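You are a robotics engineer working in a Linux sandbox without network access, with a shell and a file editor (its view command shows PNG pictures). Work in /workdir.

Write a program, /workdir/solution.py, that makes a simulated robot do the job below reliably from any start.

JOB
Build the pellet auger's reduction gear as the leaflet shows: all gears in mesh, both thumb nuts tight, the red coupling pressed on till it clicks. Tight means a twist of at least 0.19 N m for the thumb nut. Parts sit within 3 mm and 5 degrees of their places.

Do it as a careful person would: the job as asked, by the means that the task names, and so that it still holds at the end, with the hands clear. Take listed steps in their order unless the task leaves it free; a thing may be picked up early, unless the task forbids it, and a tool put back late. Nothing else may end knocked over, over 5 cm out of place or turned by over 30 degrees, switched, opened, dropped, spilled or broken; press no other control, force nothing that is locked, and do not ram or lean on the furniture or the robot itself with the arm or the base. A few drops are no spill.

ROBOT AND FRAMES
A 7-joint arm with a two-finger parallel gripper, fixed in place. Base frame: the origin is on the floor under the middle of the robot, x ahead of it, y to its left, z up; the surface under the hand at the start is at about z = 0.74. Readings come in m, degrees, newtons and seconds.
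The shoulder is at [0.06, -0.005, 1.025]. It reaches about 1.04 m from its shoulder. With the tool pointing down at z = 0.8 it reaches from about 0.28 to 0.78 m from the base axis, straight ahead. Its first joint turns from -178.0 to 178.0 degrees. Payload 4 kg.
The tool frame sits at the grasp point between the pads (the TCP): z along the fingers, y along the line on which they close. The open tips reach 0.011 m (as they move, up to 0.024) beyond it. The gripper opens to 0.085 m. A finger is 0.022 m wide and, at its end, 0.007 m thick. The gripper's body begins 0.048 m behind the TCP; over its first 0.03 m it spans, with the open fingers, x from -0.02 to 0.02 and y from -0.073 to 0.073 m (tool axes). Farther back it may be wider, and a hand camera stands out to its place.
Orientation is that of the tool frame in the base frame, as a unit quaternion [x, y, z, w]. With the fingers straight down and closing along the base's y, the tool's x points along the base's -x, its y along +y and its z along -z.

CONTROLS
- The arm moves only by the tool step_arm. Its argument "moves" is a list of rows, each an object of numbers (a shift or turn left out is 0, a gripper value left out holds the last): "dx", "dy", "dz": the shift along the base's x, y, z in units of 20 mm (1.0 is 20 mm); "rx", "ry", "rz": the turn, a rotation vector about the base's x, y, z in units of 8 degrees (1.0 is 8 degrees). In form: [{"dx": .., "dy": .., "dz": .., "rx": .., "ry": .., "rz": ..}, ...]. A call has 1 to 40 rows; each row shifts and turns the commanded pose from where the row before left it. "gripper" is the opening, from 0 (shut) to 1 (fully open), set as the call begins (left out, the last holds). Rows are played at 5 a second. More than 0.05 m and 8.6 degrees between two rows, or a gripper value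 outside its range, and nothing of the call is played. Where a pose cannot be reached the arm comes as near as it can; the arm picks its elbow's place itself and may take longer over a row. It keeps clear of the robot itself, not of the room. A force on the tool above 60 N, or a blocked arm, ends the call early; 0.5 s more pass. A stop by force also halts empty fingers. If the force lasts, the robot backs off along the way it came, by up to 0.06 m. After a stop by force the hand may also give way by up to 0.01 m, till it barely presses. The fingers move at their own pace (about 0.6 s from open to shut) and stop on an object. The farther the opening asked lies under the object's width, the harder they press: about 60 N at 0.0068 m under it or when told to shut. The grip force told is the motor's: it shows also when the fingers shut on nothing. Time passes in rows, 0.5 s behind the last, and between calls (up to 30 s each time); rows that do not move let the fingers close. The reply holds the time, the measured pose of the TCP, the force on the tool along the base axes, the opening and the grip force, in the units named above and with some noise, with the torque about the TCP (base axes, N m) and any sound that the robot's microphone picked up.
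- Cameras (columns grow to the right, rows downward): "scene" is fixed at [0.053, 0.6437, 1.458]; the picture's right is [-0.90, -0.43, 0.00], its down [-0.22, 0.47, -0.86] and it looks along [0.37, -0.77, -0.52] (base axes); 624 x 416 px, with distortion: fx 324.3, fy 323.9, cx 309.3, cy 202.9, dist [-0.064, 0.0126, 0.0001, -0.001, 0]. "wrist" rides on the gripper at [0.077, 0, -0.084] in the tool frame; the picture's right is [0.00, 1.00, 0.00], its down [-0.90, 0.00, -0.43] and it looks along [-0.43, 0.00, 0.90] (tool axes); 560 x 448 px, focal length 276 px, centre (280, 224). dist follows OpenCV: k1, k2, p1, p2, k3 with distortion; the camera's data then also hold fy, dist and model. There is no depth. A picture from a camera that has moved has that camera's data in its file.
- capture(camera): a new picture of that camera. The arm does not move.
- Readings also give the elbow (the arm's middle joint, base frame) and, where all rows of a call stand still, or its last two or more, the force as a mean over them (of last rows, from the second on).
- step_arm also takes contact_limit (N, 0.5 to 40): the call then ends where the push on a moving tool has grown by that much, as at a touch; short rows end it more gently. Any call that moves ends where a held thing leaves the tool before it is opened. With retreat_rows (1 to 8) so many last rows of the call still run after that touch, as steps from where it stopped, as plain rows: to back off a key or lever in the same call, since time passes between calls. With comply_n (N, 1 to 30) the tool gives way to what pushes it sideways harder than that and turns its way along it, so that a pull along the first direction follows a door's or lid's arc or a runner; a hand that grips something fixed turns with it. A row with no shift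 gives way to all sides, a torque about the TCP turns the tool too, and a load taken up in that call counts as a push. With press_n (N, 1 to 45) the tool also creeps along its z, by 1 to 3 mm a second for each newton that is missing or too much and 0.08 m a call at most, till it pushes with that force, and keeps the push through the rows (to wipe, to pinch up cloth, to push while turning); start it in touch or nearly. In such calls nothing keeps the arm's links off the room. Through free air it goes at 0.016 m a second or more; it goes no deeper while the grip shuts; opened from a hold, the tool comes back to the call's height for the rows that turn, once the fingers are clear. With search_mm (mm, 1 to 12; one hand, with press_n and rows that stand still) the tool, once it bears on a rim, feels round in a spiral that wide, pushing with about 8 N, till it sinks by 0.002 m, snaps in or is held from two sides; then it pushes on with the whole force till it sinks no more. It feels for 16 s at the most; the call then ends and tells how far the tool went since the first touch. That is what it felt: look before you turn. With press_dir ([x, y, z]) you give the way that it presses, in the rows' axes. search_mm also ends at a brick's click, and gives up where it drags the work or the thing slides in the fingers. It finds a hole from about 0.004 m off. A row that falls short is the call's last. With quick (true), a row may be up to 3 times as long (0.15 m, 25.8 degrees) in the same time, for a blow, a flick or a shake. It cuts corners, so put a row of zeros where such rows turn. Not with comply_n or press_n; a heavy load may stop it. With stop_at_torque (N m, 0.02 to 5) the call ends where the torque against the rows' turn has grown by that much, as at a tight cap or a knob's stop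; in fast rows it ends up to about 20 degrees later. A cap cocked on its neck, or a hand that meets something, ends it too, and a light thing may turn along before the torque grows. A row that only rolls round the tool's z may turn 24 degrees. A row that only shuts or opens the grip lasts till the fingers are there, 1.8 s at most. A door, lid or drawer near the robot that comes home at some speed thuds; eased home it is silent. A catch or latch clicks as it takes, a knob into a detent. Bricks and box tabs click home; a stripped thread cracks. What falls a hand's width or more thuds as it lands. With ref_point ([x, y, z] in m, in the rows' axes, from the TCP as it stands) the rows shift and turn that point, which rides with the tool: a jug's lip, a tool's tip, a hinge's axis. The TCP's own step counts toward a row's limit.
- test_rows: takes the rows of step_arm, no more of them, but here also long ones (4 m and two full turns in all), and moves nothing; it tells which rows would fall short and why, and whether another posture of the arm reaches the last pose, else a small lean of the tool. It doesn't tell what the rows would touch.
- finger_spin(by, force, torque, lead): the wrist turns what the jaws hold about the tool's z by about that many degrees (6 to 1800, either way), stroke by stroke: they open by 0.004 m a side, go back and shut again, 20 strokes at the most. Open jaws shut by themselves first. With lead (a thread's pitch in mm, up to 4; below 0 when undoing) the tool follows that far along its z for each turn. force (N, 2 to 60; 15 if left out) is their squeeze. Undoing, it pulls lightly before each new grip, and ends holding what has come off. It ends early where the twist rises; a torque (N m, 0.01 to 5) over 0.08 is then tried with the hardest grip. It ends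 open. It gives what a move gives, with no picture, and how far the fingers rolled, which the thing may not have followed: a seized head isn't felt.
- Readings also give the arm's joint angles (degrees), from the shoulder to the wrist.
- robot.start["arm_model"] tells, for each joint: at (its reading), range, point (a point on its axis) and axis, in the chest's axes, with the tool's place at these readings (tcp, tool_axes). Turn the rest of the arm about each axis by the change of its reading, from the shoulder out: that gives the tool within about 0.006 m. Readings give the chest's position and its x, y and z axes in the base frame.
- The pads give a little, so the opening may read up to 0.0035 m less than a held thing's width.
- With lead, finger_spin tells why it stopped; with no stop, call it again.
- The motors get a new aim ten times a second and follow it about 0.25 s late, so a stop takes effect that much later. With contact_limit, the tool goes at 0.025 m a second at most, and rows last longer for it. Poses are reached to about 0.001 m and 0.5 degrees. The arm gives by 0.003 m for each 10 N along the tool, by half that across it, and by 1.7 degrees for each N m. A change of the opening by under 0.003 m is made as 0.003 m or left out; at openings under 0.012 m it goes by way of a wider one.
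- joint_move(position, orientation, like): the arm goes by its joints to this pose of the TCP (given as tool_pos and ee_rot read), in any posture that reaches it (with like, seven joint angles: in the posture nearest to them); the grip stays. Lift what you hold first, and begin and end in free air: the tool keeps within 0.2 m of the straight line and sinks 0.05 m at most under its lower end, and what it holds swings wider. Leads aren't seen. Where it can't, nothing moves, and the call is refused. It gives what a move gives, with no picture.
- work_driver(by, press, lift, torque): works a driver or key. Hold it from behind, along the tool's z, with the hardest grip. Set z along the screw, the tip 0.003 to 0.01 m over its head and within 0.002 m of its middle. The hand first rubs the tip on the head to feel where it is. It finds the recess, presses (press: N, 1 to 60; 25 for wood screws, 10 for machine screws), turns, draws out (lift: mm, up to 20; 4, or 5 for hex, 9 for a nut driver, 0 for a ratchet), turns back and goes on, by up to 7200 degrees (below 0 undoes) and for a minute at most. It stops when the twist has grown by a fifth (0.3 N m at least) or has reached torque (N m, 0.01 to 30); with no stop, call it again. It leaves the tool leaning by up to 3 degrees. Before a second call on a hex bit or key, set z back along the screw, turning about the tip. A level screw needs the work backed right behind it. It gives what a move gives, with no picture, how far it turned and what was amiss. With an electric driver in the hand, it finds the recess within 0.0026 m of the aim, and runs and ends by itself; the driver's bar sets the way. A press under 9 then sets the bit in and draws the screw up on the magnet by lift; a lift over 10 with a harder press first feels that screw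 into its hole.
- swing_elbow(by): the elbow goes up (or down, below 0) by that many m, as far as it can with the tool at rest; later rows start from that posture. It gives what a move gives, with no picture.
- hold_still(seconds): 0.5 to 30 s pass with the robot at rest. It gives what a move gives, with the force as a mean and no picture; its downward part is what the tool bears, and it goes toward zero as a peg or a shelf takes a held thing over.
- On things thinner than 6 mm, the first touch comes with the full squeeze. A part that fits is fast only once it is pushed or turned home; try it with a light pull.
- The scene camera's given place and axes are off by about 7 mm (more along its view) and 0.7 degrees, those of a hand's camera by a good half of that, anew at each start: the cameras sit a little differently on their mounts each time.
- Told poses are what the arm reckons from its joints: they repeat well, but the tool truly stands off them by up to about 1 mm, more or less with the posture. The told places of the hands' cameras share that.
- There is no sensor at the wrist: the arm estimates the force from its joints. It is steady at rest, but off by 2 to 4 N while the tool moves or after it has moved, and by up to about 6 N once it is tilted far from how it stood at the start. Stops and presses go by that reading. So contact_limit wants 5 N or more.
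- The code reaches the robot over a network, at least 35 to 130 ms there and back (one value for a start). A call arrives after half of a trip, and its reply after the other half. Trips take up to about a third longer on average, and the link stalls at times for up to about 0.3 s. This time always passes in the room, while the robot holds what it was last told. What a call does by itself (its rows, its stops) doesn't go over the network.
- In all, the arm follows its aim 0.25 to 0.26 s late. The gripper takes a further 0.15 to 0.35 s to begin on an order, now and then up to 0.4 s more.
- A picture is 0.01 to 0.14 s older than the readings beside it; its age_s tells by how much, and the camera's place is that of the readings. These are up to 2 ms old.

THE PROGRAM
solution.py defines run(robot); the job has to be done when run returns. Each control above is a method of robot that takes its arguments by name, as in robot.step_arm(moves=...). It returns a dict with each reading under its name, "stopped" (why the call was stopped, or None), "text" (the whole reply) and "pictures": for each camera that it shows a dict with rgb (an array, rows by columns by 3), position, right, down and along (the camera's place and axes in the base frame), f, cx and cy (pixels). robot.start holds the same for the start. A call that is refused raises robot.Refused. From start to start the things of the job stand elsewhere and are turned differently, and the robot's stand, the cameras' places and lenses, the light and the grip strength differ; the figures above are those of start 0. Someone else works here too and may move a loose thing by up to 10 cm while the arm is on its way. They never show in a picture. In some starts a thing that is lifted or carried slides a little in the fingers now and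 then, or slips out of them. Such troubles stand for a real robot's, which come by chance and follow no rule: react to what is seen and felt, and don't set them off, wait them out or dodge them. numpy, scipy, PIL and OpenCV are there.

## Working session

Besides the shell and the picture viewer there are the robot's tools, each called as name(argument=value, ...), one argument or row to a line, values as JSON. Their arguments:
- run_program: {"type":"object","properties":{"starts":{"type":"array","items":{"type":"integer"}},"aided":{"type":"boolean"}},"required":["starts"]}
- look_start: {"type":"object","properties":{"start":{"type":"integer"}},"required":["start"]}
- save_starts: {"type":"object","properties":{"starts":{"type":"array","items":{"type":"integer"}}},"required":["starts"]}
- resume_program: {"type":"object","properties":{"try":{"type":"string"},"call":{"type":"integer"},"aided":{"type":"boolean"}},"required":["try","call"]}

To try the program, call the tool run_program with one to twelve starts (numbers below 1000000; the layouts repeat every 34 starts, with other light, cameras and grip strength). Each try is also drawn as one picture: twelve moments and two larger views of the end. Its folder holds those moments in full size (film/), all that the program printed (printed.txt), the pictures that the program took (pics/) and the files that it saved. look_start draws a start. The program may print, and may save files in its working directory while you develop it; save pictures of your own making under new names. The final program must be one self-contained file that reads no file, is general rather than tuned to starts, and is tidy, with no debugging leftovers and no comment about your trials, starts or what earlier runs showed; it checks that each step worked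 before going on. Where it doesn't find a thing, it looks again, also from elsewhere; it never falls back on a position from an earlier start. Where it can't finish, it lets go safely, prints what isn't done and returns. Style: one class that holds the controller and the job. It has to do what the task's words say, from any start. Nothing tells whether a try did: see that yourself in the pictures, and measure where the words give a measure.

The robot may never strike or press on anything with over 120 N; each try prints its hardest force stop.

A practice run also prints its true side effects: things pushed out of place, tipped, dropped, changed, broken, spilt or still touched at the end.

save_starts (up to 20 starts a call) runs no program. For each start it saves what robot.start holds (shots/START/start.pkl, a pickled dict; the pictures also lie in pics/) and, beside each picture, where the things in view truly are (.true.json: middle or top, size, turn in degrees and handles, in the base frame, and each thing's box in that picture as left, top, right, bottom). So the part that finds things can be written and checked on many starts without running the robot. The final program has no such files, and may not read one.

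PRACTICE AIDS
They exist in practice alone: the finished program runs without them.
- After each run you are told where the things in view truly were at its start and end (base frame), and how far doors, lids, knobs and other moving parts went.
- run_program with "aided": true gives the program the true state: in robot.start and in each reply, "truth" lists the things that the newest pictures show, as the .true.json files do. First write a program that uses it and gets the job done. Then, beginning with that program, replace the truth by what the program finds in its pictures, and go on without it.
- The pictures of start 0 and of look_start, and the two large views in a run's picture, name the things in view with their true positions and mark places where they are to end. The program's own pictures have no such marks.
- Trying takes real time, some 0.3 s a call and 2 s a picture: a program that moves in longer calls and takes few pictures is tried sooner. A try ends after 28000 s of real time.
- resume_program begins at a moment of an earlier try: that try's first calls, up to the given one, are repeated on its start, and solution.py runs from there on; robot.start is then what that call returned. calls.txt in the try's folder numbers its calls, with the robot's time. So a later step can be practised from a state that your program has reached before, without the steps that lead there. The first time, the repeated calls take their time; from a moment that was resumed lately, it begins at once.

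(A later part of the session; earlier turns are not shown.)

run_program(
  starts=[0,3,5,9,12,16,21,24,28,33],
  aided=true,
)

```text
start 0: the program ran to its end; ended at 66 s after 56 calls; force stops 0; side effects: none; picture: runs/009_start0/film.png
truly, at the start (base frame, m): gear base middle [0.509, -0.117, 0.779], turned 64.0 degrees; sealed bearing middle [0.542, 0.076, 0.756], turned -140.0 degrees; sealed bearing middle [0.373, 0.229, 0.756], turned 58.0 degrees; axle pin middle [0.433, 0.091, 0.78], turned -89.0 degrees; double gear middle [0.251, 0.244, 0.753], turned -24.0 degrees; short spacer middle [0.473, 0.266, 0.758], turned 179.0 degrees; long spacer middle [0.665, 0.008, 0.76], turned 94.0 degrees; sealed bearing middle [0.357, -0.494, 0.752], turned 17.0 degrees; sealed bearing middle [0.56, -0.426, 0.756], turned -28.0 degrees; axle pin middle [0.526, -0.358, 0.78], turned -99.0 degrees; double gear middle [0.272, -0.192, 0.758], turned -140.0 degrees; short spacer middle [0.455, -0.482, 0.758], turned -22.0 degrees; long spacer middle [0.632, -0.265, 0.76], turned -117.0 degrees; brass gear wheel middle [0.349, -0.082, 0.788], turned -121.0 degrees; motor pinion middle [0.473, -0.404, 0.787], turned -100.0 degrees; bearing plate middle [0.337, -0.12, 0.745], turned -101.0 degrees
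truly, at the end (base frame, m): gear base middle [0.509, -0.117, 0.779], turned 64.0 degrees; sealed bearing middle [0.542, 0.076, 0.756], turned -140.0 degrees; sealed bearing middle [0.373, 0.229, 0.756], turned 58.0 degrees; axle pin middle [0.433, 0.091, 0.78], turned -89.0 degrees; double gear middle [0.251, 0.244, 0.753], turned -24.0 degrees; short spacer middle [0.473, 0.266, 0.758], turned 179.0 degrees; long spacer middle [0.665, 0.008, 0.76], turned 94.0 degrees; sealed bearing middle [0.357, -0.494, 0.752], turned 17.0 degrees; double gear middle [0.272, -0.192, 0.758], turned -140.0 degrees; short spacer middle [0.455, -0.482, 0.758], turned -22.0 degrees; long spacer middle [0.632, -0.265, 0.76], turned -117.0 degrees; brass gear wheel middle [0.349, -0.082, 0.788], turned -121.0 degrees; motor pinion middle [0.473, -0.404, 0.787], turned -100.0 degrees; bearing plate middle [0.337, -0.12, 0.745], turned -101.0 degrees; thumb nut middle [0.353, 0.018, 0.748], turned 56.0 degrees; thumb nut middle [0.675, -0.522, 0.748], turned -144.0 degrees
8.5 [-66.2  19.8   5.1  83.1  -1.6  77.4   8.4] 4.427068710327148
29.9 [-75.8  21.7  -2.2  85.9  -3.5  47.7   9. ] 21.792767763137817
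47.2 [-51.4  38.  -57.2 102.1  36.5  60.6  66.1] 36.08296060562134
66.3 [-72.8  43.3 -11.7  75.8   8.9  61.8   0.9] 55.263641357421875

start 3: the program ran to its end; ended at 64 s after 56 calls; force stops 0; side effects: none; picture: runs/009_start3/film.png
truly, at the start (base frame, m): gear base middle [0.436, 0.412, 0.779], turned 126.0 degrees; sealed bearing middle [0.345, 0.15, 0.744], turned 66.0 degrees; sealed bearing middle [0.149, 0.695, 0.752], turned 1.0 degrees; axle pin middle [0.235, 0.5, 0.78], turned -45.0 degrees; double gear middle [0.261, 0.741, 0.753], turned -167.0 degrees; short spacer middle [0.026, 0.654, 0.746], turned -149.0 degrees; long spacer middle [0.16, 0.763, 0.76], turned 76.0 degrees; sealed bearing middle [0.335, 0.344, 0.744], turned 82.0 degrees; sealed bearing middle [0.232, 0.248, 0.744], turned 114.0 degrees; axle pin middle [0.528, 0.121, 0.78], turned -36.0 degrees; double gear middle [0.67, -0.035, 0.753], turned -174.0 degrees; short spacer middle [0.576, 0.261, 0.747], turned 42.0 degrees; long spacer middle [0.593, 0.048, 0.772], turned -68.0 degrees; brass gear wheel middle [0.0, 0.594, 0.778], turned -143.0 degrees; motor pinion middle [0.508, 0.473, 0.775], turned 63.0 degrees; bearing plate middle [0.335, 0.246, 0.745], turned -44.0 degrees
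truly, at the end (base frame, m): gear base middle [0.436, 0.412, 0.779], turned 126.0 degrees; sealed bearing middle [0.345, 0.15, 0.744], turned 66.0 degrees; sealed bearing middle [0.149, 0.695, 0.752], turned 1.0 degrees; axle pin middle [0.235, 0.5, 0.78], turned -45.0 degrees; double gear middle [0.261, 0.741, 0.753], turned -167.0 degrees; short spacer middle [0.026, 0.654, 0.746], turned -149.0 degrees; long spacer middle [0.16, 0.763, 0.76], turned 76.0 degrees; sealed bearing middle [0.335, 0.344, 0.744], turned 82.0 degrees; sealed bearing middle [0.232, 0.248, 0.744], turned 114.0 degrees; axle pin middle [0.528, 0.121, 0.78], turned -36.0 degrees; double gear middle [0.67, -0.035, 0.753], turned -174.0 degrees; short spacer middle [0.576, 0.261, 0.747], turned 42.0 degrees; long spacer middle [0.593, 0.048, 0.772], turned -68.0 degrees; brass gear wheel middle [0.0, 0.594, 0.778], turned -143.0 degrees; motor pinion middle [0.508, 0.473, 0.775], turned 63.0 degrees; bearing plate middle [0.335, 0.246, 0.745], turned -44.0 degrees
5.1 [-7.1 15.   0.9 90.  -0.3 75.   1.2] 2.8099889755249023
27.2 [-13.8  16.6  -1.8  93.2  -0.2  45.2   1.4] 20.472094774246216
44.9 [ 20.   46.8 -52.6  82.8  38.3  69.6  70.5] 32.02993941307068
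64.2 [15.  43.3 -8.4 75.3  6.5 62.   2.5] 49.76288437843323

start 5: the program ran to its end; ended at 62 s after 56 calls; force stops 0; side effects: none; picture: runs/009_start5/film.png
truly, at the start (base frame, m): gear base middle [0.407, 0.478, 0.779], turned 111.0 degrees; sealed bearing middle [0.018, 0.72, 0.744], turned 129.0 degrees; sealed bearing middle [0.225, 0.468, 0.751], turned 93.0 degrees; axle pin middle [0.235, 0.571, 0.78], turned -45.0 degrees; double gear middle [0.259, 0.343, 0.764], turned 84.0 degrees; short spacer middle [0.293, 0.431, 0.746], turned 44.0 degrees; long spacer middle [0.233, 0.793, 0.76], turned 130.0 degrees; sealed bearing middle [0.28, 0.239, 0.752], turned 116.0 degrees; sealed bearing middle [0.459, 0.283, 0.744], turned 127.0 degrees; axle pin middle [0.533, 0.236, 0.78], turned -38.0 degrees; double gear middle [0.326, 0.318, 0.753], turned -139.0 degrees; short spacer middle [0.653, 0.085, 0.758], turned -12.0 degrees; long spacer middle [0.493, 0.335, 0.76], turned -138.0 degrees; brass gear wheel middle [0.156, 0.644, 0.789], turned 85.0 degrees; motor pinion middle [0.736, 0.306, 0.775], turned -121.0 degrees; bearing plate middle [0.266, 0.345, 0.745], turned -68.0 degrees
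truly, at the end (base frame, m): gear base middle [0.407, 0.478, 0.779], turned 111.0 degrees; sealed bearing middle [0.018, 0.72, 0.744], turned 129.0 degrees; sealed bearing middle [0.225, 0.468, 0.751], turned 93.0 degrees; axle pin middle [0.235, 0.571, 0.78], turned -45.0 degrees; double gear middle [0.259, 0.343, 0.764], turned 84.0 degrees; short spacer middle [0.293, 0.431, 0.746], turned 44.0 degrees; long spacer middle [0.233, 0.793, 0.76], turned 130.0 degrees; sealed bearing middle [0.28, 0.239, 0.752], turned 116.0 degrees; sealed bearing middle [0.459, 0.283, 0.744], turned 127.0 degrees; axle pin middle [0.533, 0.236, 0.78], turned -38.0 degrees; double gear middle [0.326, 0.318, 0.753], turned -139.0 degrees; short spacer middle [0.653, 0.085, 0.758], turned -12.0 degrees; long spacer middle [0.493, 0.335, 0.76], turned -138.0 degrees; brass gear wheel middle [0.156, 0.644, 0.789], turned 85.0 degrees; motor pinion middle [0.736, 0.306, 0.775], turned -121.0 degrees; bearing plate middle [0.266, 0.345, 0.745], turned -68.0 degrees
6.3 [-0.2 15.1  0.6 89.7 -0.1 75.3  0.3] 3.2992663383483887
26.7 [-7.2 16.5 -2.6 93.5  0.9 44.9 -0.3] 20.599724531173706
42.3 [ 29.5  49.8 -51.1  75.4  38.9  72.7  72.5] 32.04686522483826
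61.8 [  7.9  38.3 -17.4  87.1  12.7  56.3  -2.3] 49.58706092834473

start 9: the program ran to its end; ended at 66 s after 56 calls; force stops 0; side effects: none; picture: runs/009_start9/film.png
truly, at the start (base frame, m): gear base middle [0.481, 0.329, 0.779], turned -45.0 degrees; sealed bearing middle [0.224, 0.299, 0.744], turned -73.0 degrees; axle pin middle [0.271, 0.465, 0.78], turned -45.0 degrees; double gear middle [0.455, 0.495, 0.753], turned 127.0 degrees; long spacer middle [0.278, 0.538, 0.772], turned -87.0 degrees; sealed bearing middle [0.499, 0.05, 0.756], turned -7.0 degrees; sealed bearing middle [0.568, 0.084, 0.756], turned -116.0 degrees; axle pin middle [0.578, 0.158, 0.78], turned -45.0 degrees; double gear middle [0.695, -0.033, 0.753], turned -83.0 degrees; short spacer middle [0.596, 0.217, 0.758], turned -24.0 degrees; long spacer middle [0.774, 0.185, 0.76], turned 161.0 degrees; brass gear wheel middle [0.391, 0.51, 0.781], turned 129.0 degrees; motor pinion middle [0.61, 0.389, 0.775], turned 92.0 degrees; bearing plate middle [0.348, 0.202, 0.745], turned 161.0 degrees; thumb nut middle [0.247, 0.726, 0.748], turned -18.0 degrees; thumb nut middle [0.526, -0.072, 0.748], turned -104.0 degrees
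truly, at the end (base frame, m): gear base middle [0.481, 0.329, 0.779], turned -45.0 degrees; sealed bearing middle [0.224, 0.299, 0.744], turned -73.0 degrees; axle pin middle [0.271, 0.465, 0.78], turned -45.0 degrees; double gear middle [0.455, 0.495, 0.753], turned 127.0 degrees; long spacer middle [0.278, 0.538, 0.772], turned -87.0 degrees; sealed bearing middle [0.499, 0.05, 0.756], turned -7.0 degrees; sealed bearing middle [0.568, 0.084, 0.756], turned -116.0 degrees; axle pin middle [0.578, 0.158, 0.78], turned -45.0 degrees; double gear middle [0.695, -0.033, 0.753], turned -83.0 degrees; short spacer middle [0.596, 0.217, 0.758], turned -24.0 degrees; long spacer middle [0.774, 0.185, 0.76], turned 161.0 degrees; brass gear wheel middle [0.391, 0.51, 0.781], turned 129.0 degrees; motor pinion middle [0.61, 0.389, 0.775], turned 92.0 degrees; bearing plate middle [0.348, 0.202, 0.745], turned 161.0 degrees; thumb nut middle [0.247, 0.726, 0.748], turned -18.0 degrees; thumb nut middle [0.526, -0.072, 0.748], turned -104.0 degrees
7.7 [-17.6  15.3   0.5  89.4  -0.1  75.2   2.3] 3.9121766090393066
29.3 [-26.6  17.4  -5.   92.2   0.   45.7   2.7] 21.646289110183716
46.3 [  7.8  45.  -54.9  88.   39.1  67.8  67.8] 36.48451352119446
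66.0 [ -3.9  40.8 -22.3  83.5  16.4  59.1  -4.9] 55.888758182525635

start 12: the program ran to its end; ended at 64 s after 56 calls; force stops 0; side effects: none; picture: runs/009_start12/film.png
truly, at the start (base frame, m): gear base middle [0.495, 0.02, 0.779], turned -90.0 degrees; sealed bearing middle [0.583, -0.079, 0.744], turned -82.0 degrees; sealed bearing middle [0.348, 0.51, 0.744], turned -29.0 degrees; axle pin middle [0.47, 0.237, 0.78], turned -90.0 degrees; double gear middle [0.304, 0.134, 0.758], turned -82.0 degrees; short spacer middle [0.598, 0.351, 0.758], turned 115.0 degrees; long spacer middle [0.397, 0.381, 0.772], turned 173.0 degrees; sealed bearing middle [0.413, 0.08, 0.744], turned -57.0 degrees; sealed bearing middle [0.676, -0.274, 0.744], turned -141.0 degrees; axle pin middle [0.455, -0.177, 0.78], turned -87.0 degrees; double gear middle [0.585, -0.163, 0.765], turned -76.0 degrees; short spacer middle [0.359, -0.226, 0.758], turned -44.0 degrees; long spacer middle [0.422, -0.197, 0.772], turned -135.0 degrees; brass gear wheel middle [0.541, 0.186, 0.781], turned 49.0 degrees; motor pinion middle [0.483, -0.429, 0.775], turned -44.0 degrees; bearing plate middle [0.34, 0.043, 0.745], turned -89.0 degrees
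truly, at the end (base frame, m): gear base middle [0.495, 0.02, 0.779], turned -90.0 degrees; sealed bearing middle [0.583, -0.079, 0.744], turned -82.0 degrees; sealed bearing middle [0.348, 0.51, 0.744], turned -29.0 degrees; double gear middle [0.304, 0.134, 0.758], turned -82.0 degrees; long spacer middle [0.397, 0.381, 0.772], turned 173.0 degrees; sealed bearing middle [0.413, 0.08, 0.744], turned -57.0 degrees; sealed bearing middle [0.676, -0.274, 0.744], turned -141.0 degrees; axle pin middle [0.455, -0.177, 0.78], turned -87.0 degrees; double gear middle [0.585, -0.163, 0.765], turned -76.0 degrees; short spacer middle [0.359, -0.226, 0.758], turned -44.0 degrees; long spacer middle [0.422, -0.197, 0.772], turned -135.0 degrees; brass gear wheel middle [0.541, 0.186, 0.781], turned 49.0 degrees; motor pinion middle [0.483, -0.429, 0.775], turned -44.0 degrees; bearing plate middle [0.34, 0.043, 0.745], turned -89.0 degrees; thumb nut middle [0.605, 0.161, 0.748], turned 73.0 degrees; thumb nut middle [0.279, -0.27, 0.748], turned -118.0 degrees
7.4 [-51.6  17.8   3.   85.9  -0.9  76.3   7.1] 3.9190621376037598
29.3 [-60.9  19.9  -3.8  88.5  -2.   46.8   6.8] 21.31099796295166
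45.2 [-37.9  36.5 -61.5 107.3  37.6  59.5  63.1] 33.93067216873169
63.6 [-37.3  41.4 -21.6  82.   16.3  59.6  -4.7] 53.15893745422363

start 16: the program ran to its end; ended at 68 s after 56 calls; force stops 0; side effects: none; picture: runs/009_start16/film.png
truly, at the start (base frame, m): gear base middle [0.371, 0.373, 0.779], turned 137.0 degrees; sealed bearing middle [0.38, 0.193, 0.744], turned -102.0 degrees; sealed bearing middle [0.288, 0.194, 0.744], turned 82.0 degrees; axle pin middle [0.235, 0.5, 0.78], turned -45.0 degrees; double gear middle [0.39, 0.589, 0.753], turned 37.0 degrees; long spacer middle [0.324, 0.319, 0.76], turned -91.0 degrees; sealed bearing middle [0.453, 0.168, 0.744], turned -81.0 degrees; sealed bearing middle [0.379, 0.085, 0.744], turned -50.0 degrees; axle pin middle [0.562, 0.146, 0.78], turned -43.0 degrees; double gear middle [0.584, 0.205, 0.765], turned 24.0 degrees; short spacer middle [0.494, 0.247, 0.746], turned 45.0 degrees; long spacer middle [0.462, 0.004, 0.749], turned -46.0 degrees; brass gear wheel middle [0.267, 0.286, 0.778], turned -77.0 degrees; motor pinion middle [0.738, 0.034, 0.775], turned -8.0 degrees; bearing plate middle [0.466, 0.417, 0.745], turned 139.0 degrees; thumb nut middle [0.106, 0.677, 0.748], turned -169.0 degrees
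truly, at the end (base frame, m): gear base middle [0.371, 0.373, 0.779], turned 137.0 degrees; sealed bearing middle [0.38, 0.193, 0.744], turned -102.0 degrees; sealed bearing middle [0.288, 0.194, 0.744], turned 82.0 degrees; double gear middle [0.39, 0.589, 0.753], turned 37.0 degrees; long spacer middle [0.324, 0.319, 0.76], turned -91.0 degrees; sealed bearing middle [0.453, 0.168, 0.744], turned -81.0 degrees; sealed bearing middle [0.379, 0.085, 0.744], turned -50.0 degrees; double gear middle [0.584, 0.205, 0.765], turned 24.0 degrees; long spacer middle [0.462, 0.004, 0.749], turned -46.0 degrees; brass gear wheel middle [0.267, 0.286, 0.778], turned -77.0 degrees; motor pinion middle [0.738, 0.034, 0.775], turned -8.0 degrees; bearing plate middle [0.466, 0.417, 0.745], turned 139.0 degrees; thumb nut middle [0.106, 0.677, 0.748], turned -169.0 degrees; thumb nut middle [0.703, 0.299, 0.748], turned 17.0 degrees; drive coupling middle [0.071, 0.411, 0.752], turned -123.0 degrees; parts board middle [0.619, 0.093, 0.754], turned -43.0 degrees
7.5 [-5.5 15.   0.3 89.8 -0.1 75.1  1.2] 3.696895122528076
30.6 [-11.2  16.7  -1.7  93.    0.8  45.5   0.2] 22.00092887878418
48.1 [ 15.   41.2 -58.6  97.9  39.   63.9  65. ] 36.89752507209778
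68.0 [-22.1  24.9 -16.1 111.8   9.5  44.4   1.5] 56.72884178161621

start 21: the program ran to its end; ended at 63 s after 56 calls; force stops 0; side effects: none; picture: runs/009_start21/film.png
truly, at the start (base frame, m): gear base middle [0.465, 0.368, 0.779], turned -43.0 degrees; sealed bearing middle [0.062, 0.556, 0.744], turned -143.0 degrees; axle pin middle [0.306, 0.5, 0.78], turned -45.0 degrees; double gear middle [0.392, 0.27, 0.764], turned -83.0 degrees; long spacer middle [0.532, 0.494, 0.76], turned -112.0 degrees; sealed bearing middle [0.84, 0.079, 0.744], turned -60.0 degrees; sealed bearing middle [0.609, 0.0, 0.756], turned -7.0 degrees; axle pin middle [0.607, 0.191, 0.78], turned -46.0 degrees; double gear middle [0.713, 0.191, 0.765], turned 132.0 degrees; long spacer middle [0.711, -0.027, 0.76], turned -36.0 degrees; brass gear wheel middle [0.623, 0.366, 0.778], turned 49.0 degrees; motor pinion middle [0.528, 0.01, 0.775], turned 52.0 degrees; bearing plate middle [0.405, 0.267, 0.745], turned 145.0 degrees; thumb nut middle [0.338, 0.661, 0.76], turned -175.0 degrees; thumb nut middle [0.669, -0.083, 0.748], turned 23.0 degrees; drive coupling middle [0.168, 0.364, 0.752], turned 25.0 degrees
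truly, at the end (base frame, m): gear base middle [0.465, 0.368, 0.779], turned -43.0 degrees; axle pin middle [0.306, 0.5, 0.78], turned -45.0 degrees; double gear middle [0.392, 0.27, 0.764], turned -83.0 degrees; long spacer middle [0.532, 0.494, 0.76], turned -112.0 degrees; sealed bearing middle [0.84, 0.079, 0.744], turned -60.0 degrees; sealed bearing middle [0.609, 0.0, 0.756], turned -7.0 degrees; axle pin middle [0.607, 0.191, 0.78], turned -46.0 degrees; long spacer middle [0.711, -0.027, 0.76], turned -36.0 degrees; brass gear wheel middle [0.623, 0.366, 0.778], turned 49.0 degrees; motor pinion middle [0.528, 0.01, 0.775], turned 52.0 degrees; bearing plate middle [0.405, 0.267, 0.745], turned 145.0 degrees; thumb nut middle [0.338, 0.661, 0.76], turned -175.0 degrees; thumb nut middle [0.669, -0.083, 0.748], turned 23.0 degrees; drive coupling middle [0.168, 0.364, 0.752], turned 25.0 degrees; parts board middle [0.661, 0.135, 0.754], turned -46.0 degrees
7.9 [-12.6  15.1   1.3  89.8  -0.4  75.    2.5] 4.424654006958008
28.2 [-20.9  17.   -3.9  92.5   0.6  45.8   1.5] 20.983474731445312
45.1 [ 12.4  46.6 -55.3  85.2  39.4  69.1  68.8] 32.29339575767517
63.2 [-5.1 39.2  4.6 82.8 -3.5 58.1 10.4] 48.61551308631897

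start 24: the program ran to its end; ended at 67 s after 56 calls; force stops 0; side effects: none; picture: runs/009_start24/film.png
truly, at the start (base frame, m): gear base middle [0.491, -0.148, 0.779], turned -75.0 degrees; sealed bearing middle [0.262, -0.099, 0.744], turned -92.0 degrees; sealed bearing middle [0.372, -0.255, 0.744], turned -12.0 degrees; axle pin middle [0.47, 0.087, 0.78], turned -90.0 degrees; double gear middle [0.376, 0.054, 0.765], turned -171.0 degrees; short spacer middle [0.671, 0.008, 0.746], turned 76.0 degrees; long spacer middle [0.659, -0.075, 0.76], turned -10.0 degrees; sealed bearing middle [0.612, -0.171, 0.744], turned 89.0 degrees; sealed bearing middle [0.616, -0.578, 0.744], turned -114.0 degrees; axle pin middle [0.47, -0.347, 0.78], turned -90.0 degrees; double gear middle [0.269, -0.237, 0.753], turned -131.0 degrees; short spacer middle [0.456, -0.579, 0.746], turned -34.0 degrees; long spacer middle [0.303, -0.435, 0.76], turned -58.0 degrees; brass gear wheel middle [0.428, 0.341, 0.778], turned 30.0 degrees; motor pinion middle [0.604, -0.417, 0.787], turned -114.0 degrees; bearing plate middle [0.281, -0.076, 0.751], turned -91.0 degrees
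truly, at the end (base frame, m): gear base middle [0.491, -0.148, 0.779], turned -75.0 degrees; sealed bearing middle [0.262, -0.099, 0.744], turned -92.0 degrees; sealed bearing middle [0.372, -0.255, 0.744], turned -12.0 degrees; axle pin middle [0.47, 0.087, 0.78], turned -90.0 degrees; double gear middle [0.376, 0.054, 0.765], turned -171.0 degrees; short spacer middle [0.671, 0.008, 0.746], turned 76.0 degrees; long spacer middle [0.659, -0.075, 0.76], turned -10.0 degrees; sealed bearing middle [0.612, -0.171, 0.744], turned 89.0 degrees; sealed bearing middle [0.616, -0.578, 0.744], turned -114.0 degrees; axle pin middle [0.47, -0.347, 0.78], turned -90.0 degrees; double gear middle [0.269, -0.237, 0.753], turned -131.0 degrees; short spacer middle [0.456, -0.579, 0.746], turned -34.0 degrees; long spacer middle [0.303, -0.435, 0.76], turned -58.0 degrees; brass gear wheel middle [0.428, 0.341, 0.778], turned 30.0 degrees; motor pinion middle [0.604, -0.417, 0.787], turned -114.0 degrees; bearing plate middle [0.281, -0.076, 0.751], turned -91.0 degrees
9.6 [-70.9  20.3   4.2  82.4  -1.3  77.5   8.4] 4.936082601547241
31.2 [-79.5  22.2  -1.9  84.9  -3.3  48.3   8.9] 26.335548877716064
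47.2 [-56.5  37.2 -57.6 103.6  36.1  60.   65.8] 41.24274802207947
67.2 [-55.    7.2 -18.9 138.6   3.8  34.8  14. ] 61.12510132789612

start 28: the program ran to its end; ended at 67 s after 56 calls; force stops 0; side effects: none; picture: runs/009_start28/film.png
truly, at the start (base frame, m): gear base middle [0.468, 0.443, 0.779], turned -173.0 degrees; sealed bearing middle [0.288, 0.394, 0.752], turned -46.0 degrees; sealed bearing middle [0.376, 0.564, 0.744], turned -70.0 degrees; axle pin middle [0.216, 0.599, 0.78], turned -56.0 degrees; double gear middle [0.031, 0.587, 0.753], turned -180.0 degrees; short spacer middle [0.388, 0.637, 0.746], turned 99.0 degrees; long spacer middle [0.137, 0.618, 0.772], turned 164.0 degrees; sealed bearing middle [0.707, 0.128, 0.751], turned -3.0 degrees; sealed bearing middle [0.719, 0.184, 0.756], turned 24.0 degrees; axle pin middle [0.551, 0.255, 0.78], turned -37.0 degrees; double gear middle [0.636, 0.235, 0.765], turned -115.0 degrees; short spacer middle [0.749, 0.103, 0.746], turned -125.0 degrees; long spacer middle [0.792, 0.322, 0.76], turned 48.0 degrees; brass gear wheel middle [0.129, 0.819, 0.777], turned -80.0 degrees; motor pinion middle [0.489, 0.169, 0.787], turned -110.0 degrees; bearing plate middle [0.283, 0.355, 0.745], turned -55.0 degrees
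truly, at the end (base frame, m): gear base middle [0.468, 0.443, 0.779], turned -173.0 degrees; sealed bearing middle [0.288, 0.394, 0.752], turned -46.0 degrees; sealed bearing middle [0.376, 0.564, 0.744], turned -70.0 degrees; axle pin middle [0.216, 0.599, 0.78], turned -56.0 degrees; double gear middle [0.031, 0.587, 0.753], turned -180.0 degrees; short spacer middle [0.388, 0.637, 0.746], turned 99.0 degrees; long spacer middle [0.137, 0.618, 0.772], turned 164.0 degrees; sealed bearing middle [0.707, 0.128, 0.751], turned -3.0 degrees; sealed bearing middle [0.719, 0.184, 0.756], turned 24.0 degrees; axle pin middle [0.551, 0.255, 0.78], turned -37.0 degrees; double gear middle [0.636, 0.235, 0.765], turned -115.0 degrees; short spacer middle [0.749, 0.103, 0.746], turned -125.0 degrees; long spacer middle [0.792, 0.322, 0.76], turned 48.0 degrees; brass gear wheel middle [0.129, 0.819, 0.777], turned -80.0 degrees; motor pinion middle [0.489, 0.169, 0.787], turned -110.0 degrees; bearing plate middle [0.283, 0.355, 0.745], turned -55.0 degrees
8.1 [-8.9 15.2 -1.6 89.7  0.5 75.2  0.6] 4.248641490936279
30.0 [-15.1  16.8  -3.6  92.7   0.6  45.6   1.1] 22.113099575042725
46.3 [ 24.4  50.9 -49.7  71.9  38.3  74.   74.1] 32.96521353721619
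66.8 [ -2.4  48.8 -13.9  65.5  11.   61.2  -0.1] 51.043320417404175

start 33: the program ran to its end; ended at 67 s after 56 calls; force stops 0; side effects: none; picture: runs/009_start33/film.png
truly, at the start (base frame, m): gear base middle [0.496, 0.373, 0.779], turned 49.0 degrees; sealed bearing middle [0.328, 0.698, 0.756], turned 128.0 degrees; sealed bearing middle [0.204, 0.467, 0.756], turned -129.0 degrees; axle pin middle [0.266, 0.59, 0.78], turned -29.0 degrees; double gear middle [0.375, 0.487, 0.753], turned 157.0 degrees; short spacer middle [0.26, 0.484, 0.747], turned 61.0 degrees; long spacer middle [0.411, 0.547, 0.76], turned 52.0 degrees; sealed bearing middle [0.248, 0.302, 0.744], turned 117.0 degrees; sealed bearing middle [0.645, 0.382, 0.752], turned 57.0 degrees; axle pin middle [0.576, 0.257, 0.78], turned -45.0 degrees; double gear middle [0.574, 0.039, 0.753], turned -170.0 degrees; short spacer middle [0.694, 0.037, 0.746], turned -150.0 degrees; long spacer middle [0.677, -0.008, 0.76], turned -102.0 degrees; brass gear wheel middle [0.073, 0.5, 0.777], turned -76.0 degrees; motor pinion middle [0.354, 0.156, 0.775], turned -166.0 degrees; bearing plate middle [0.377, 0.427, 0.745], turned -140.0 degrees
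truly, at the end (base frame, m): gear base middle [0.496, 0.373, 0.779], turned 49.0 degrees; sealed bearing middle [0.328, 0.698, 0.756], turned 128.0 degrees; sealed bearing middle [0.204, 0.467, 0.756], turned -129.0 degrees; axle pin middle [0.266, 0.59, 0.78], turned -29.0 degrees; double gear middle [0.375, 0.487, 0.753], turned 157.0 degrees; short spacer middle [0.26, 0.484, 0.747], turned 61.0 degrees; long spacer middle [0.411, 0.547, 0.76], turned 52.0 degrees; sealed bearing middle [0.248, 0.302, 0.744], turned 117.0 degrees; sealed bearing middle [0.645, 0.382, 0.752], turned 57.0 degrees; axle pin middle [0.576, 0.257, 0.78], turned -45.0 degrees; double gear middle [0.574, 0.039, 0.753], turned -170.0 degrees; short spacer middle [0.694, 0.037, 0.746], turned -150.0 degrees; long spacer middle [0.677, -0.008, 0.76], turned -102.0 degrees; brass gear wheel middle [0.073, 0.5, 0.777], turned -76.0 degrees; motor pinion middle [0.354, 0.156, 0.775], turned -166.0 degrees; bearing plate middle [0.377, 0.427, 0.745], turned -140.0 degrees
7.7 [-13.1  15.3   2.8  89.5  -0.8  75.4   2.9] 3.7801222801208496
31.1 [-22.1  17.   -3.2  92.8   0.2  45.    1.9] 24.835402727127075
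47.2 [ 14.5  48.2 -51.4  79.   37.8  71.1  72.1] 39.58819913864136
67.3 [ 15.9  50.  -22.1  66.3  19.4  55.6  -5.4] 58.74475836753845
```

```bash
cd /workdir; ls -lt --time-style=full-iso runs/*/log.pkl runs/*/solution.py | head -20; cat runs/*start33/printed.txt
```

```text
-rw-r--r-- 1 agent agent 21948040 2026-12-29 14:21:44.798073764 +0000 runs/009_start24/log.pkl
-rw-r--r-- 1 agent agent 21948033 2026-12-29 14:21:39.850073556 +0000 runs/009_start33/log.pkl
-rw-r--r-- 1 agent agent 21948005 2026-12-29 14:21:27.154073020 +0000 runs/009_start16/log.pkl
-rw-r--r-- 1 agent agent 21947868 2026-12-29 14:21:26.518072993 +0000 runs/009_start9/log.pkl
-rw-r--r-- 1 agent agent 21947993 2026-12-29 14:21:25.406072946 +0000 runs/009_start0/log.pkl
-rw-r--r-- 1 agent agent 21947993 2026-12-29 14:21:21.614072786 +0000 runs/009_start12/log.pkl
-rw-r--r-- 1 agent agent 21948040 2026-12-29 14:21:06.222072137 +0000 runs/009_start28/log.pkl
-rw-r--r-- 1 agent agent 21948040 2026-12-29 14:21:06.090072132 +0000 runs/009_start3/log.pkl
-rw-r--r-- 1 agent agent 21948043 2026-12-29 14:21:05.982072127 +0000 runs/009_start5/log.pkl
-rw-r--r-- 1 agent agent 21947879 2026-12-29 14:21:04.862072080 +0000 runs/009_start21/log.pkl
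-rw-r--r-- 1 agent agent     2005 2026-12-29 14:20:43.082427216 +0000 runs/009_start24/solution.py
-rw-r--r-- 1 agent agent     2005 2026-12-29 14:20:40.523126716 +0000 runs/009_start33/solution.py
-rw-r--r-- 1 agent agent     2005 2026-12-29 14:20:30.068984578 +0000 runs/009_start9/solution.py
-rw-r--r-- 1 agent agent     2005 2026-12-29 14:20:29.774379157 +0000 runs/009_start16/solution.py
-rw-r--r-- 1 agent agent     2005 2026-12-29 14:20:29.415684181 +0000 runs/009_start0/solution.py
-rw-r--r-- 1 agent agent     2005 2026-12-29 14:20:27.905601951 +0000 runs/009_start12/solution.py
-rw-r--r-- 1 agent agent     2005 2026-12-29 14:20:15.837260629 +0000 runs/009_start5/solution.py
-rw-r--r-- 1 agent agent     2005 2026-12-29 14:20:15.737897098 +0000 runs/009_start3/solution.py
-rw-r--r-- 1 agent agent     2005 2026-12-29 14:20:15.601660000 +0000 runs/009_start21/solution.py
-rw-r--r-- 1 agent agent     2005 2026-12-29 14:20:14.502222704 +0000 runs/009_start28/solution.py
7.7 [-13.1  15.3   2.8  89.5  -0.8  75.4   2.9] 3.7801222801208496
31.1 [-22.1  17.   -3.2  92.8   0.2  45.    1.9] 24.835402727127075
47.2 [ 14.5  48.2 -51.4  79.   37.8  71.1  72.1] 39.58819913864136
67.3 [ 15.9  50.  -22.1  66.3  19.4  55.6  -5.4] 58.74475836753845
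```

```bash
cd /workdir; ls -la; cat dev.py; cat exp.py
```

```text
total 84
drwxr-xr-x  8 agent agent 4096 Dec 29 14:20 .
drwxr-xr-x 22 root  root  4096 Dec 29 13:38 ..
drwxr-xr-x  2 agent agent 4096 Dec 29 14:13 __pycache__
-rw-r--r--  1 agent agent 2949 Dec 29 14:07 ba.py
-rw-r--r--  1 agent agent 2005 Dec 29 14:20 collect.py
-rw-r--r--  1 agent agent 1230 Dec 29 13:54 crops.py
-rw-r--r--  1 agent agent 2947 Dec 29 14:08 dev.py
-rw-r--r--  1 agent agent  676 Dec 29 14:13 exp.py
-rw-r--r--  1 agent agent  870 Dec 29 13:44 geo.py
-rw-r--r--  1 agent agent  729 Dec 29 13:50 kin.py
-rw-r--r--  1 agent agent 1262 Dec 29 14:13 meas.py
-rw-r--r--  1 agent agent 1024 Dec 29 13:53 mos.py
drwxr-xr-x  2 agent agent 4096 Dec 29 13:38 pics
-rw-r--r--  1 agent agent 1731 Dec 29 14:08 rect.py
drwxr-xr-x 18 agent agent 4096 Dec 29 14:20 runs
drwxr-xr-x 36 agent agent 4096 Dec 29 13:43 shots
-rwxr-xr-x  1 agent agent   82 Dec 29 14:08 show.sh
-rw-r--r--  1 agent agent 2005 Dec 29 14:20 solution.py
drwxr-xr-x  3 agent agent 4096 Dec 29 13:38 start0
drwxr-xr-x  2 agent agent 4096 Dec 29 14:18 tmp
import numpy as np, pickle
from scipy.spatial.transform import Rotation as Rot
CAMP=np.array([0.077,0,-0.084]); CAMR=np.array([[0,1,0],[-0.9025,0,-0.4305],[-0.4305,0,0.9025]]).T
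DOWN=np.diag([1.,-1,-1])
def Rz(a): return Rot.from_euler('z',a,degrees=True).as_matrix()
def Ry(a): return Rot.from_euler('y',a,degrees=True).as_matrix()
def ori(yaw,tilt=0): return Rz(yaw)@Ry(-tilt)@DOWN   # yaw: azimuth of camera side; tilt>0: fingers point to the camera side (camera rises)
class Arm:
    def __init__(s,robot):
        s.robot=robot; s.log=[]; s.take(robot.start); s.cp=s.p.copy(); s.cR=s.R.copy(); s.verbose=True
    def take(s,r):
        s.r=r; s.p=np.array(r['tool_pos']); s.R=Rot.from_quat(r['ee_rot']).as_matrix(); s.q=np.array(r['joint angles']); return r
    def brief(s,tag=''):
        r=s.r
        ex=[l for l in r['text'].split('\n') if not l.startswith(('time','tool_pos','ee_rot','ft_force','torque','gripper_w','finger_f','joint ang','elbow','chest','joints allow','taken'))]
        print(tag,'t',r['time'],'p',r['tool_pos'],'e',np.round((s.p-s.cp)*1e3,1),np.round(Rot.from_matrix(s.R@s.cR.T).as_rotvec(degrees=True),1),'F',r['ft_force'],'T',r['torque'],'w',r['gripper_width'],r['finger_force'],'q7',s.q[6],' | '.join(ex))
    def rows(s,p,R,step=.04,ang=8.):
        d=np.array(p)-s.cp; w=Rot.from_matrix(R@s.cR.T).as_rotvec(degrees=True)
        n=max(1,int(np.ceil(max(np.linalg.norm(d)/step,np.linalg.norm(w)/ang))))
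        return [dict(zip(('dx','dy','dz','rx','ry','rz'),map(float,np.r_[d/n/.02,w/n/8])))]*n
    def go(s,p=None,R=None,step=.04,ang=8.,tag='go',still=0,fine=False,**kw):
        p=s.cp if p is None else np.array(p,float); R=s.cR if R is None else R
        for it in range(4 if fine else 1):
            s.cp,s.cR=s.p,s.R
            rows=s.rows(p,R,step,ang)+[{'dz':0}]*max(still,2*fine)
            while rows:
                s.take(s.robot.step_arm(moves=rows[:40],**kw)); rows=rows[40:]
                if s.r['stopped']: break
            s.cp=p.copy(); s.cR=R.copy()
            if s.verbose: s.brief(tag)
            if s.r['stopped'] or np.linalg.norm(s.p-p)<.0003: break
        return s.r
    def call(s,tag,name='step_arm',**kw):
        s.take(getattr(s.robot,name)(**kw)); s.brief(tag); return s.r
    def dz(s,d,n=None,tag='dz',**kw):
        n=n or max(1,int(np.ceil(abs(d)/.01))); return s.call(tag,moves=[{'dz':d/n/.02}]*n,**kw)
    def jm(s,p,R,**kw):
        s.take(s.robot.joint_move(position=list(map(float,p)),orientation=Rot.from_matrix(R).as_quat().tolist(),**kw)); s.cp=np.array(p,float); s.cR=R.copy()
        if s.verbose: s.brief('jm')
    def grip(s,w,n=1):
        s.take(s.robot.step_arm(moves=[{'dz':0}]*n,gripper=float(np.clip(w/.085,0,1))))
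        if s.verbose: s.brief('grip')
    def snap(s,cam='wrist',tag=''):
        r=dict(s.r); r.update(s.robot.capture(camera=cam)); r['tag']=tag; s.log.append(r); return r
    def save(s): pickle.dump(s.log,open('log.pkl','wb'))
from dev import *
B=np.array([.5342,.096]); BY=-91.9
def bp(x,z): return np.r_[B+x*np.array([np.cos(np.radians(BY)),np.sin(np.radians(BY))]),z]
def tip(w):
    s=-.0932+w/2/.05715; return .011+.05715*(np.sqrt(1-s*s)-.7593)-.0005
SAFE=.90
def over(A,xy,yaw,z=SAFE,**kw):
    if A.p[2]<SAFE-.01: A.go([*A.p[:2],SAFE],A.R,tag='up')
    A.go([xy[0],xy[1],z],ori(yaw),tag='over',**kw)
def pick(A,xy,ztip,w,yaw,pre=.012):
    over(A,xy,yaw,gripper=min(1,(w+pre)/.085))
    z=ztip+tip(w)
    A.go([xy[0],xy[1],z+.012],still=1,tag="near"); A.go([xy[0],xy[1],z],step=.004,tag='down',still=1)
    A.grip(0); A.dz(.02,5,'lift'); A.go([xy[0],xy[1],SAFE],tag='lifted'); A.snap(tag='held')
```

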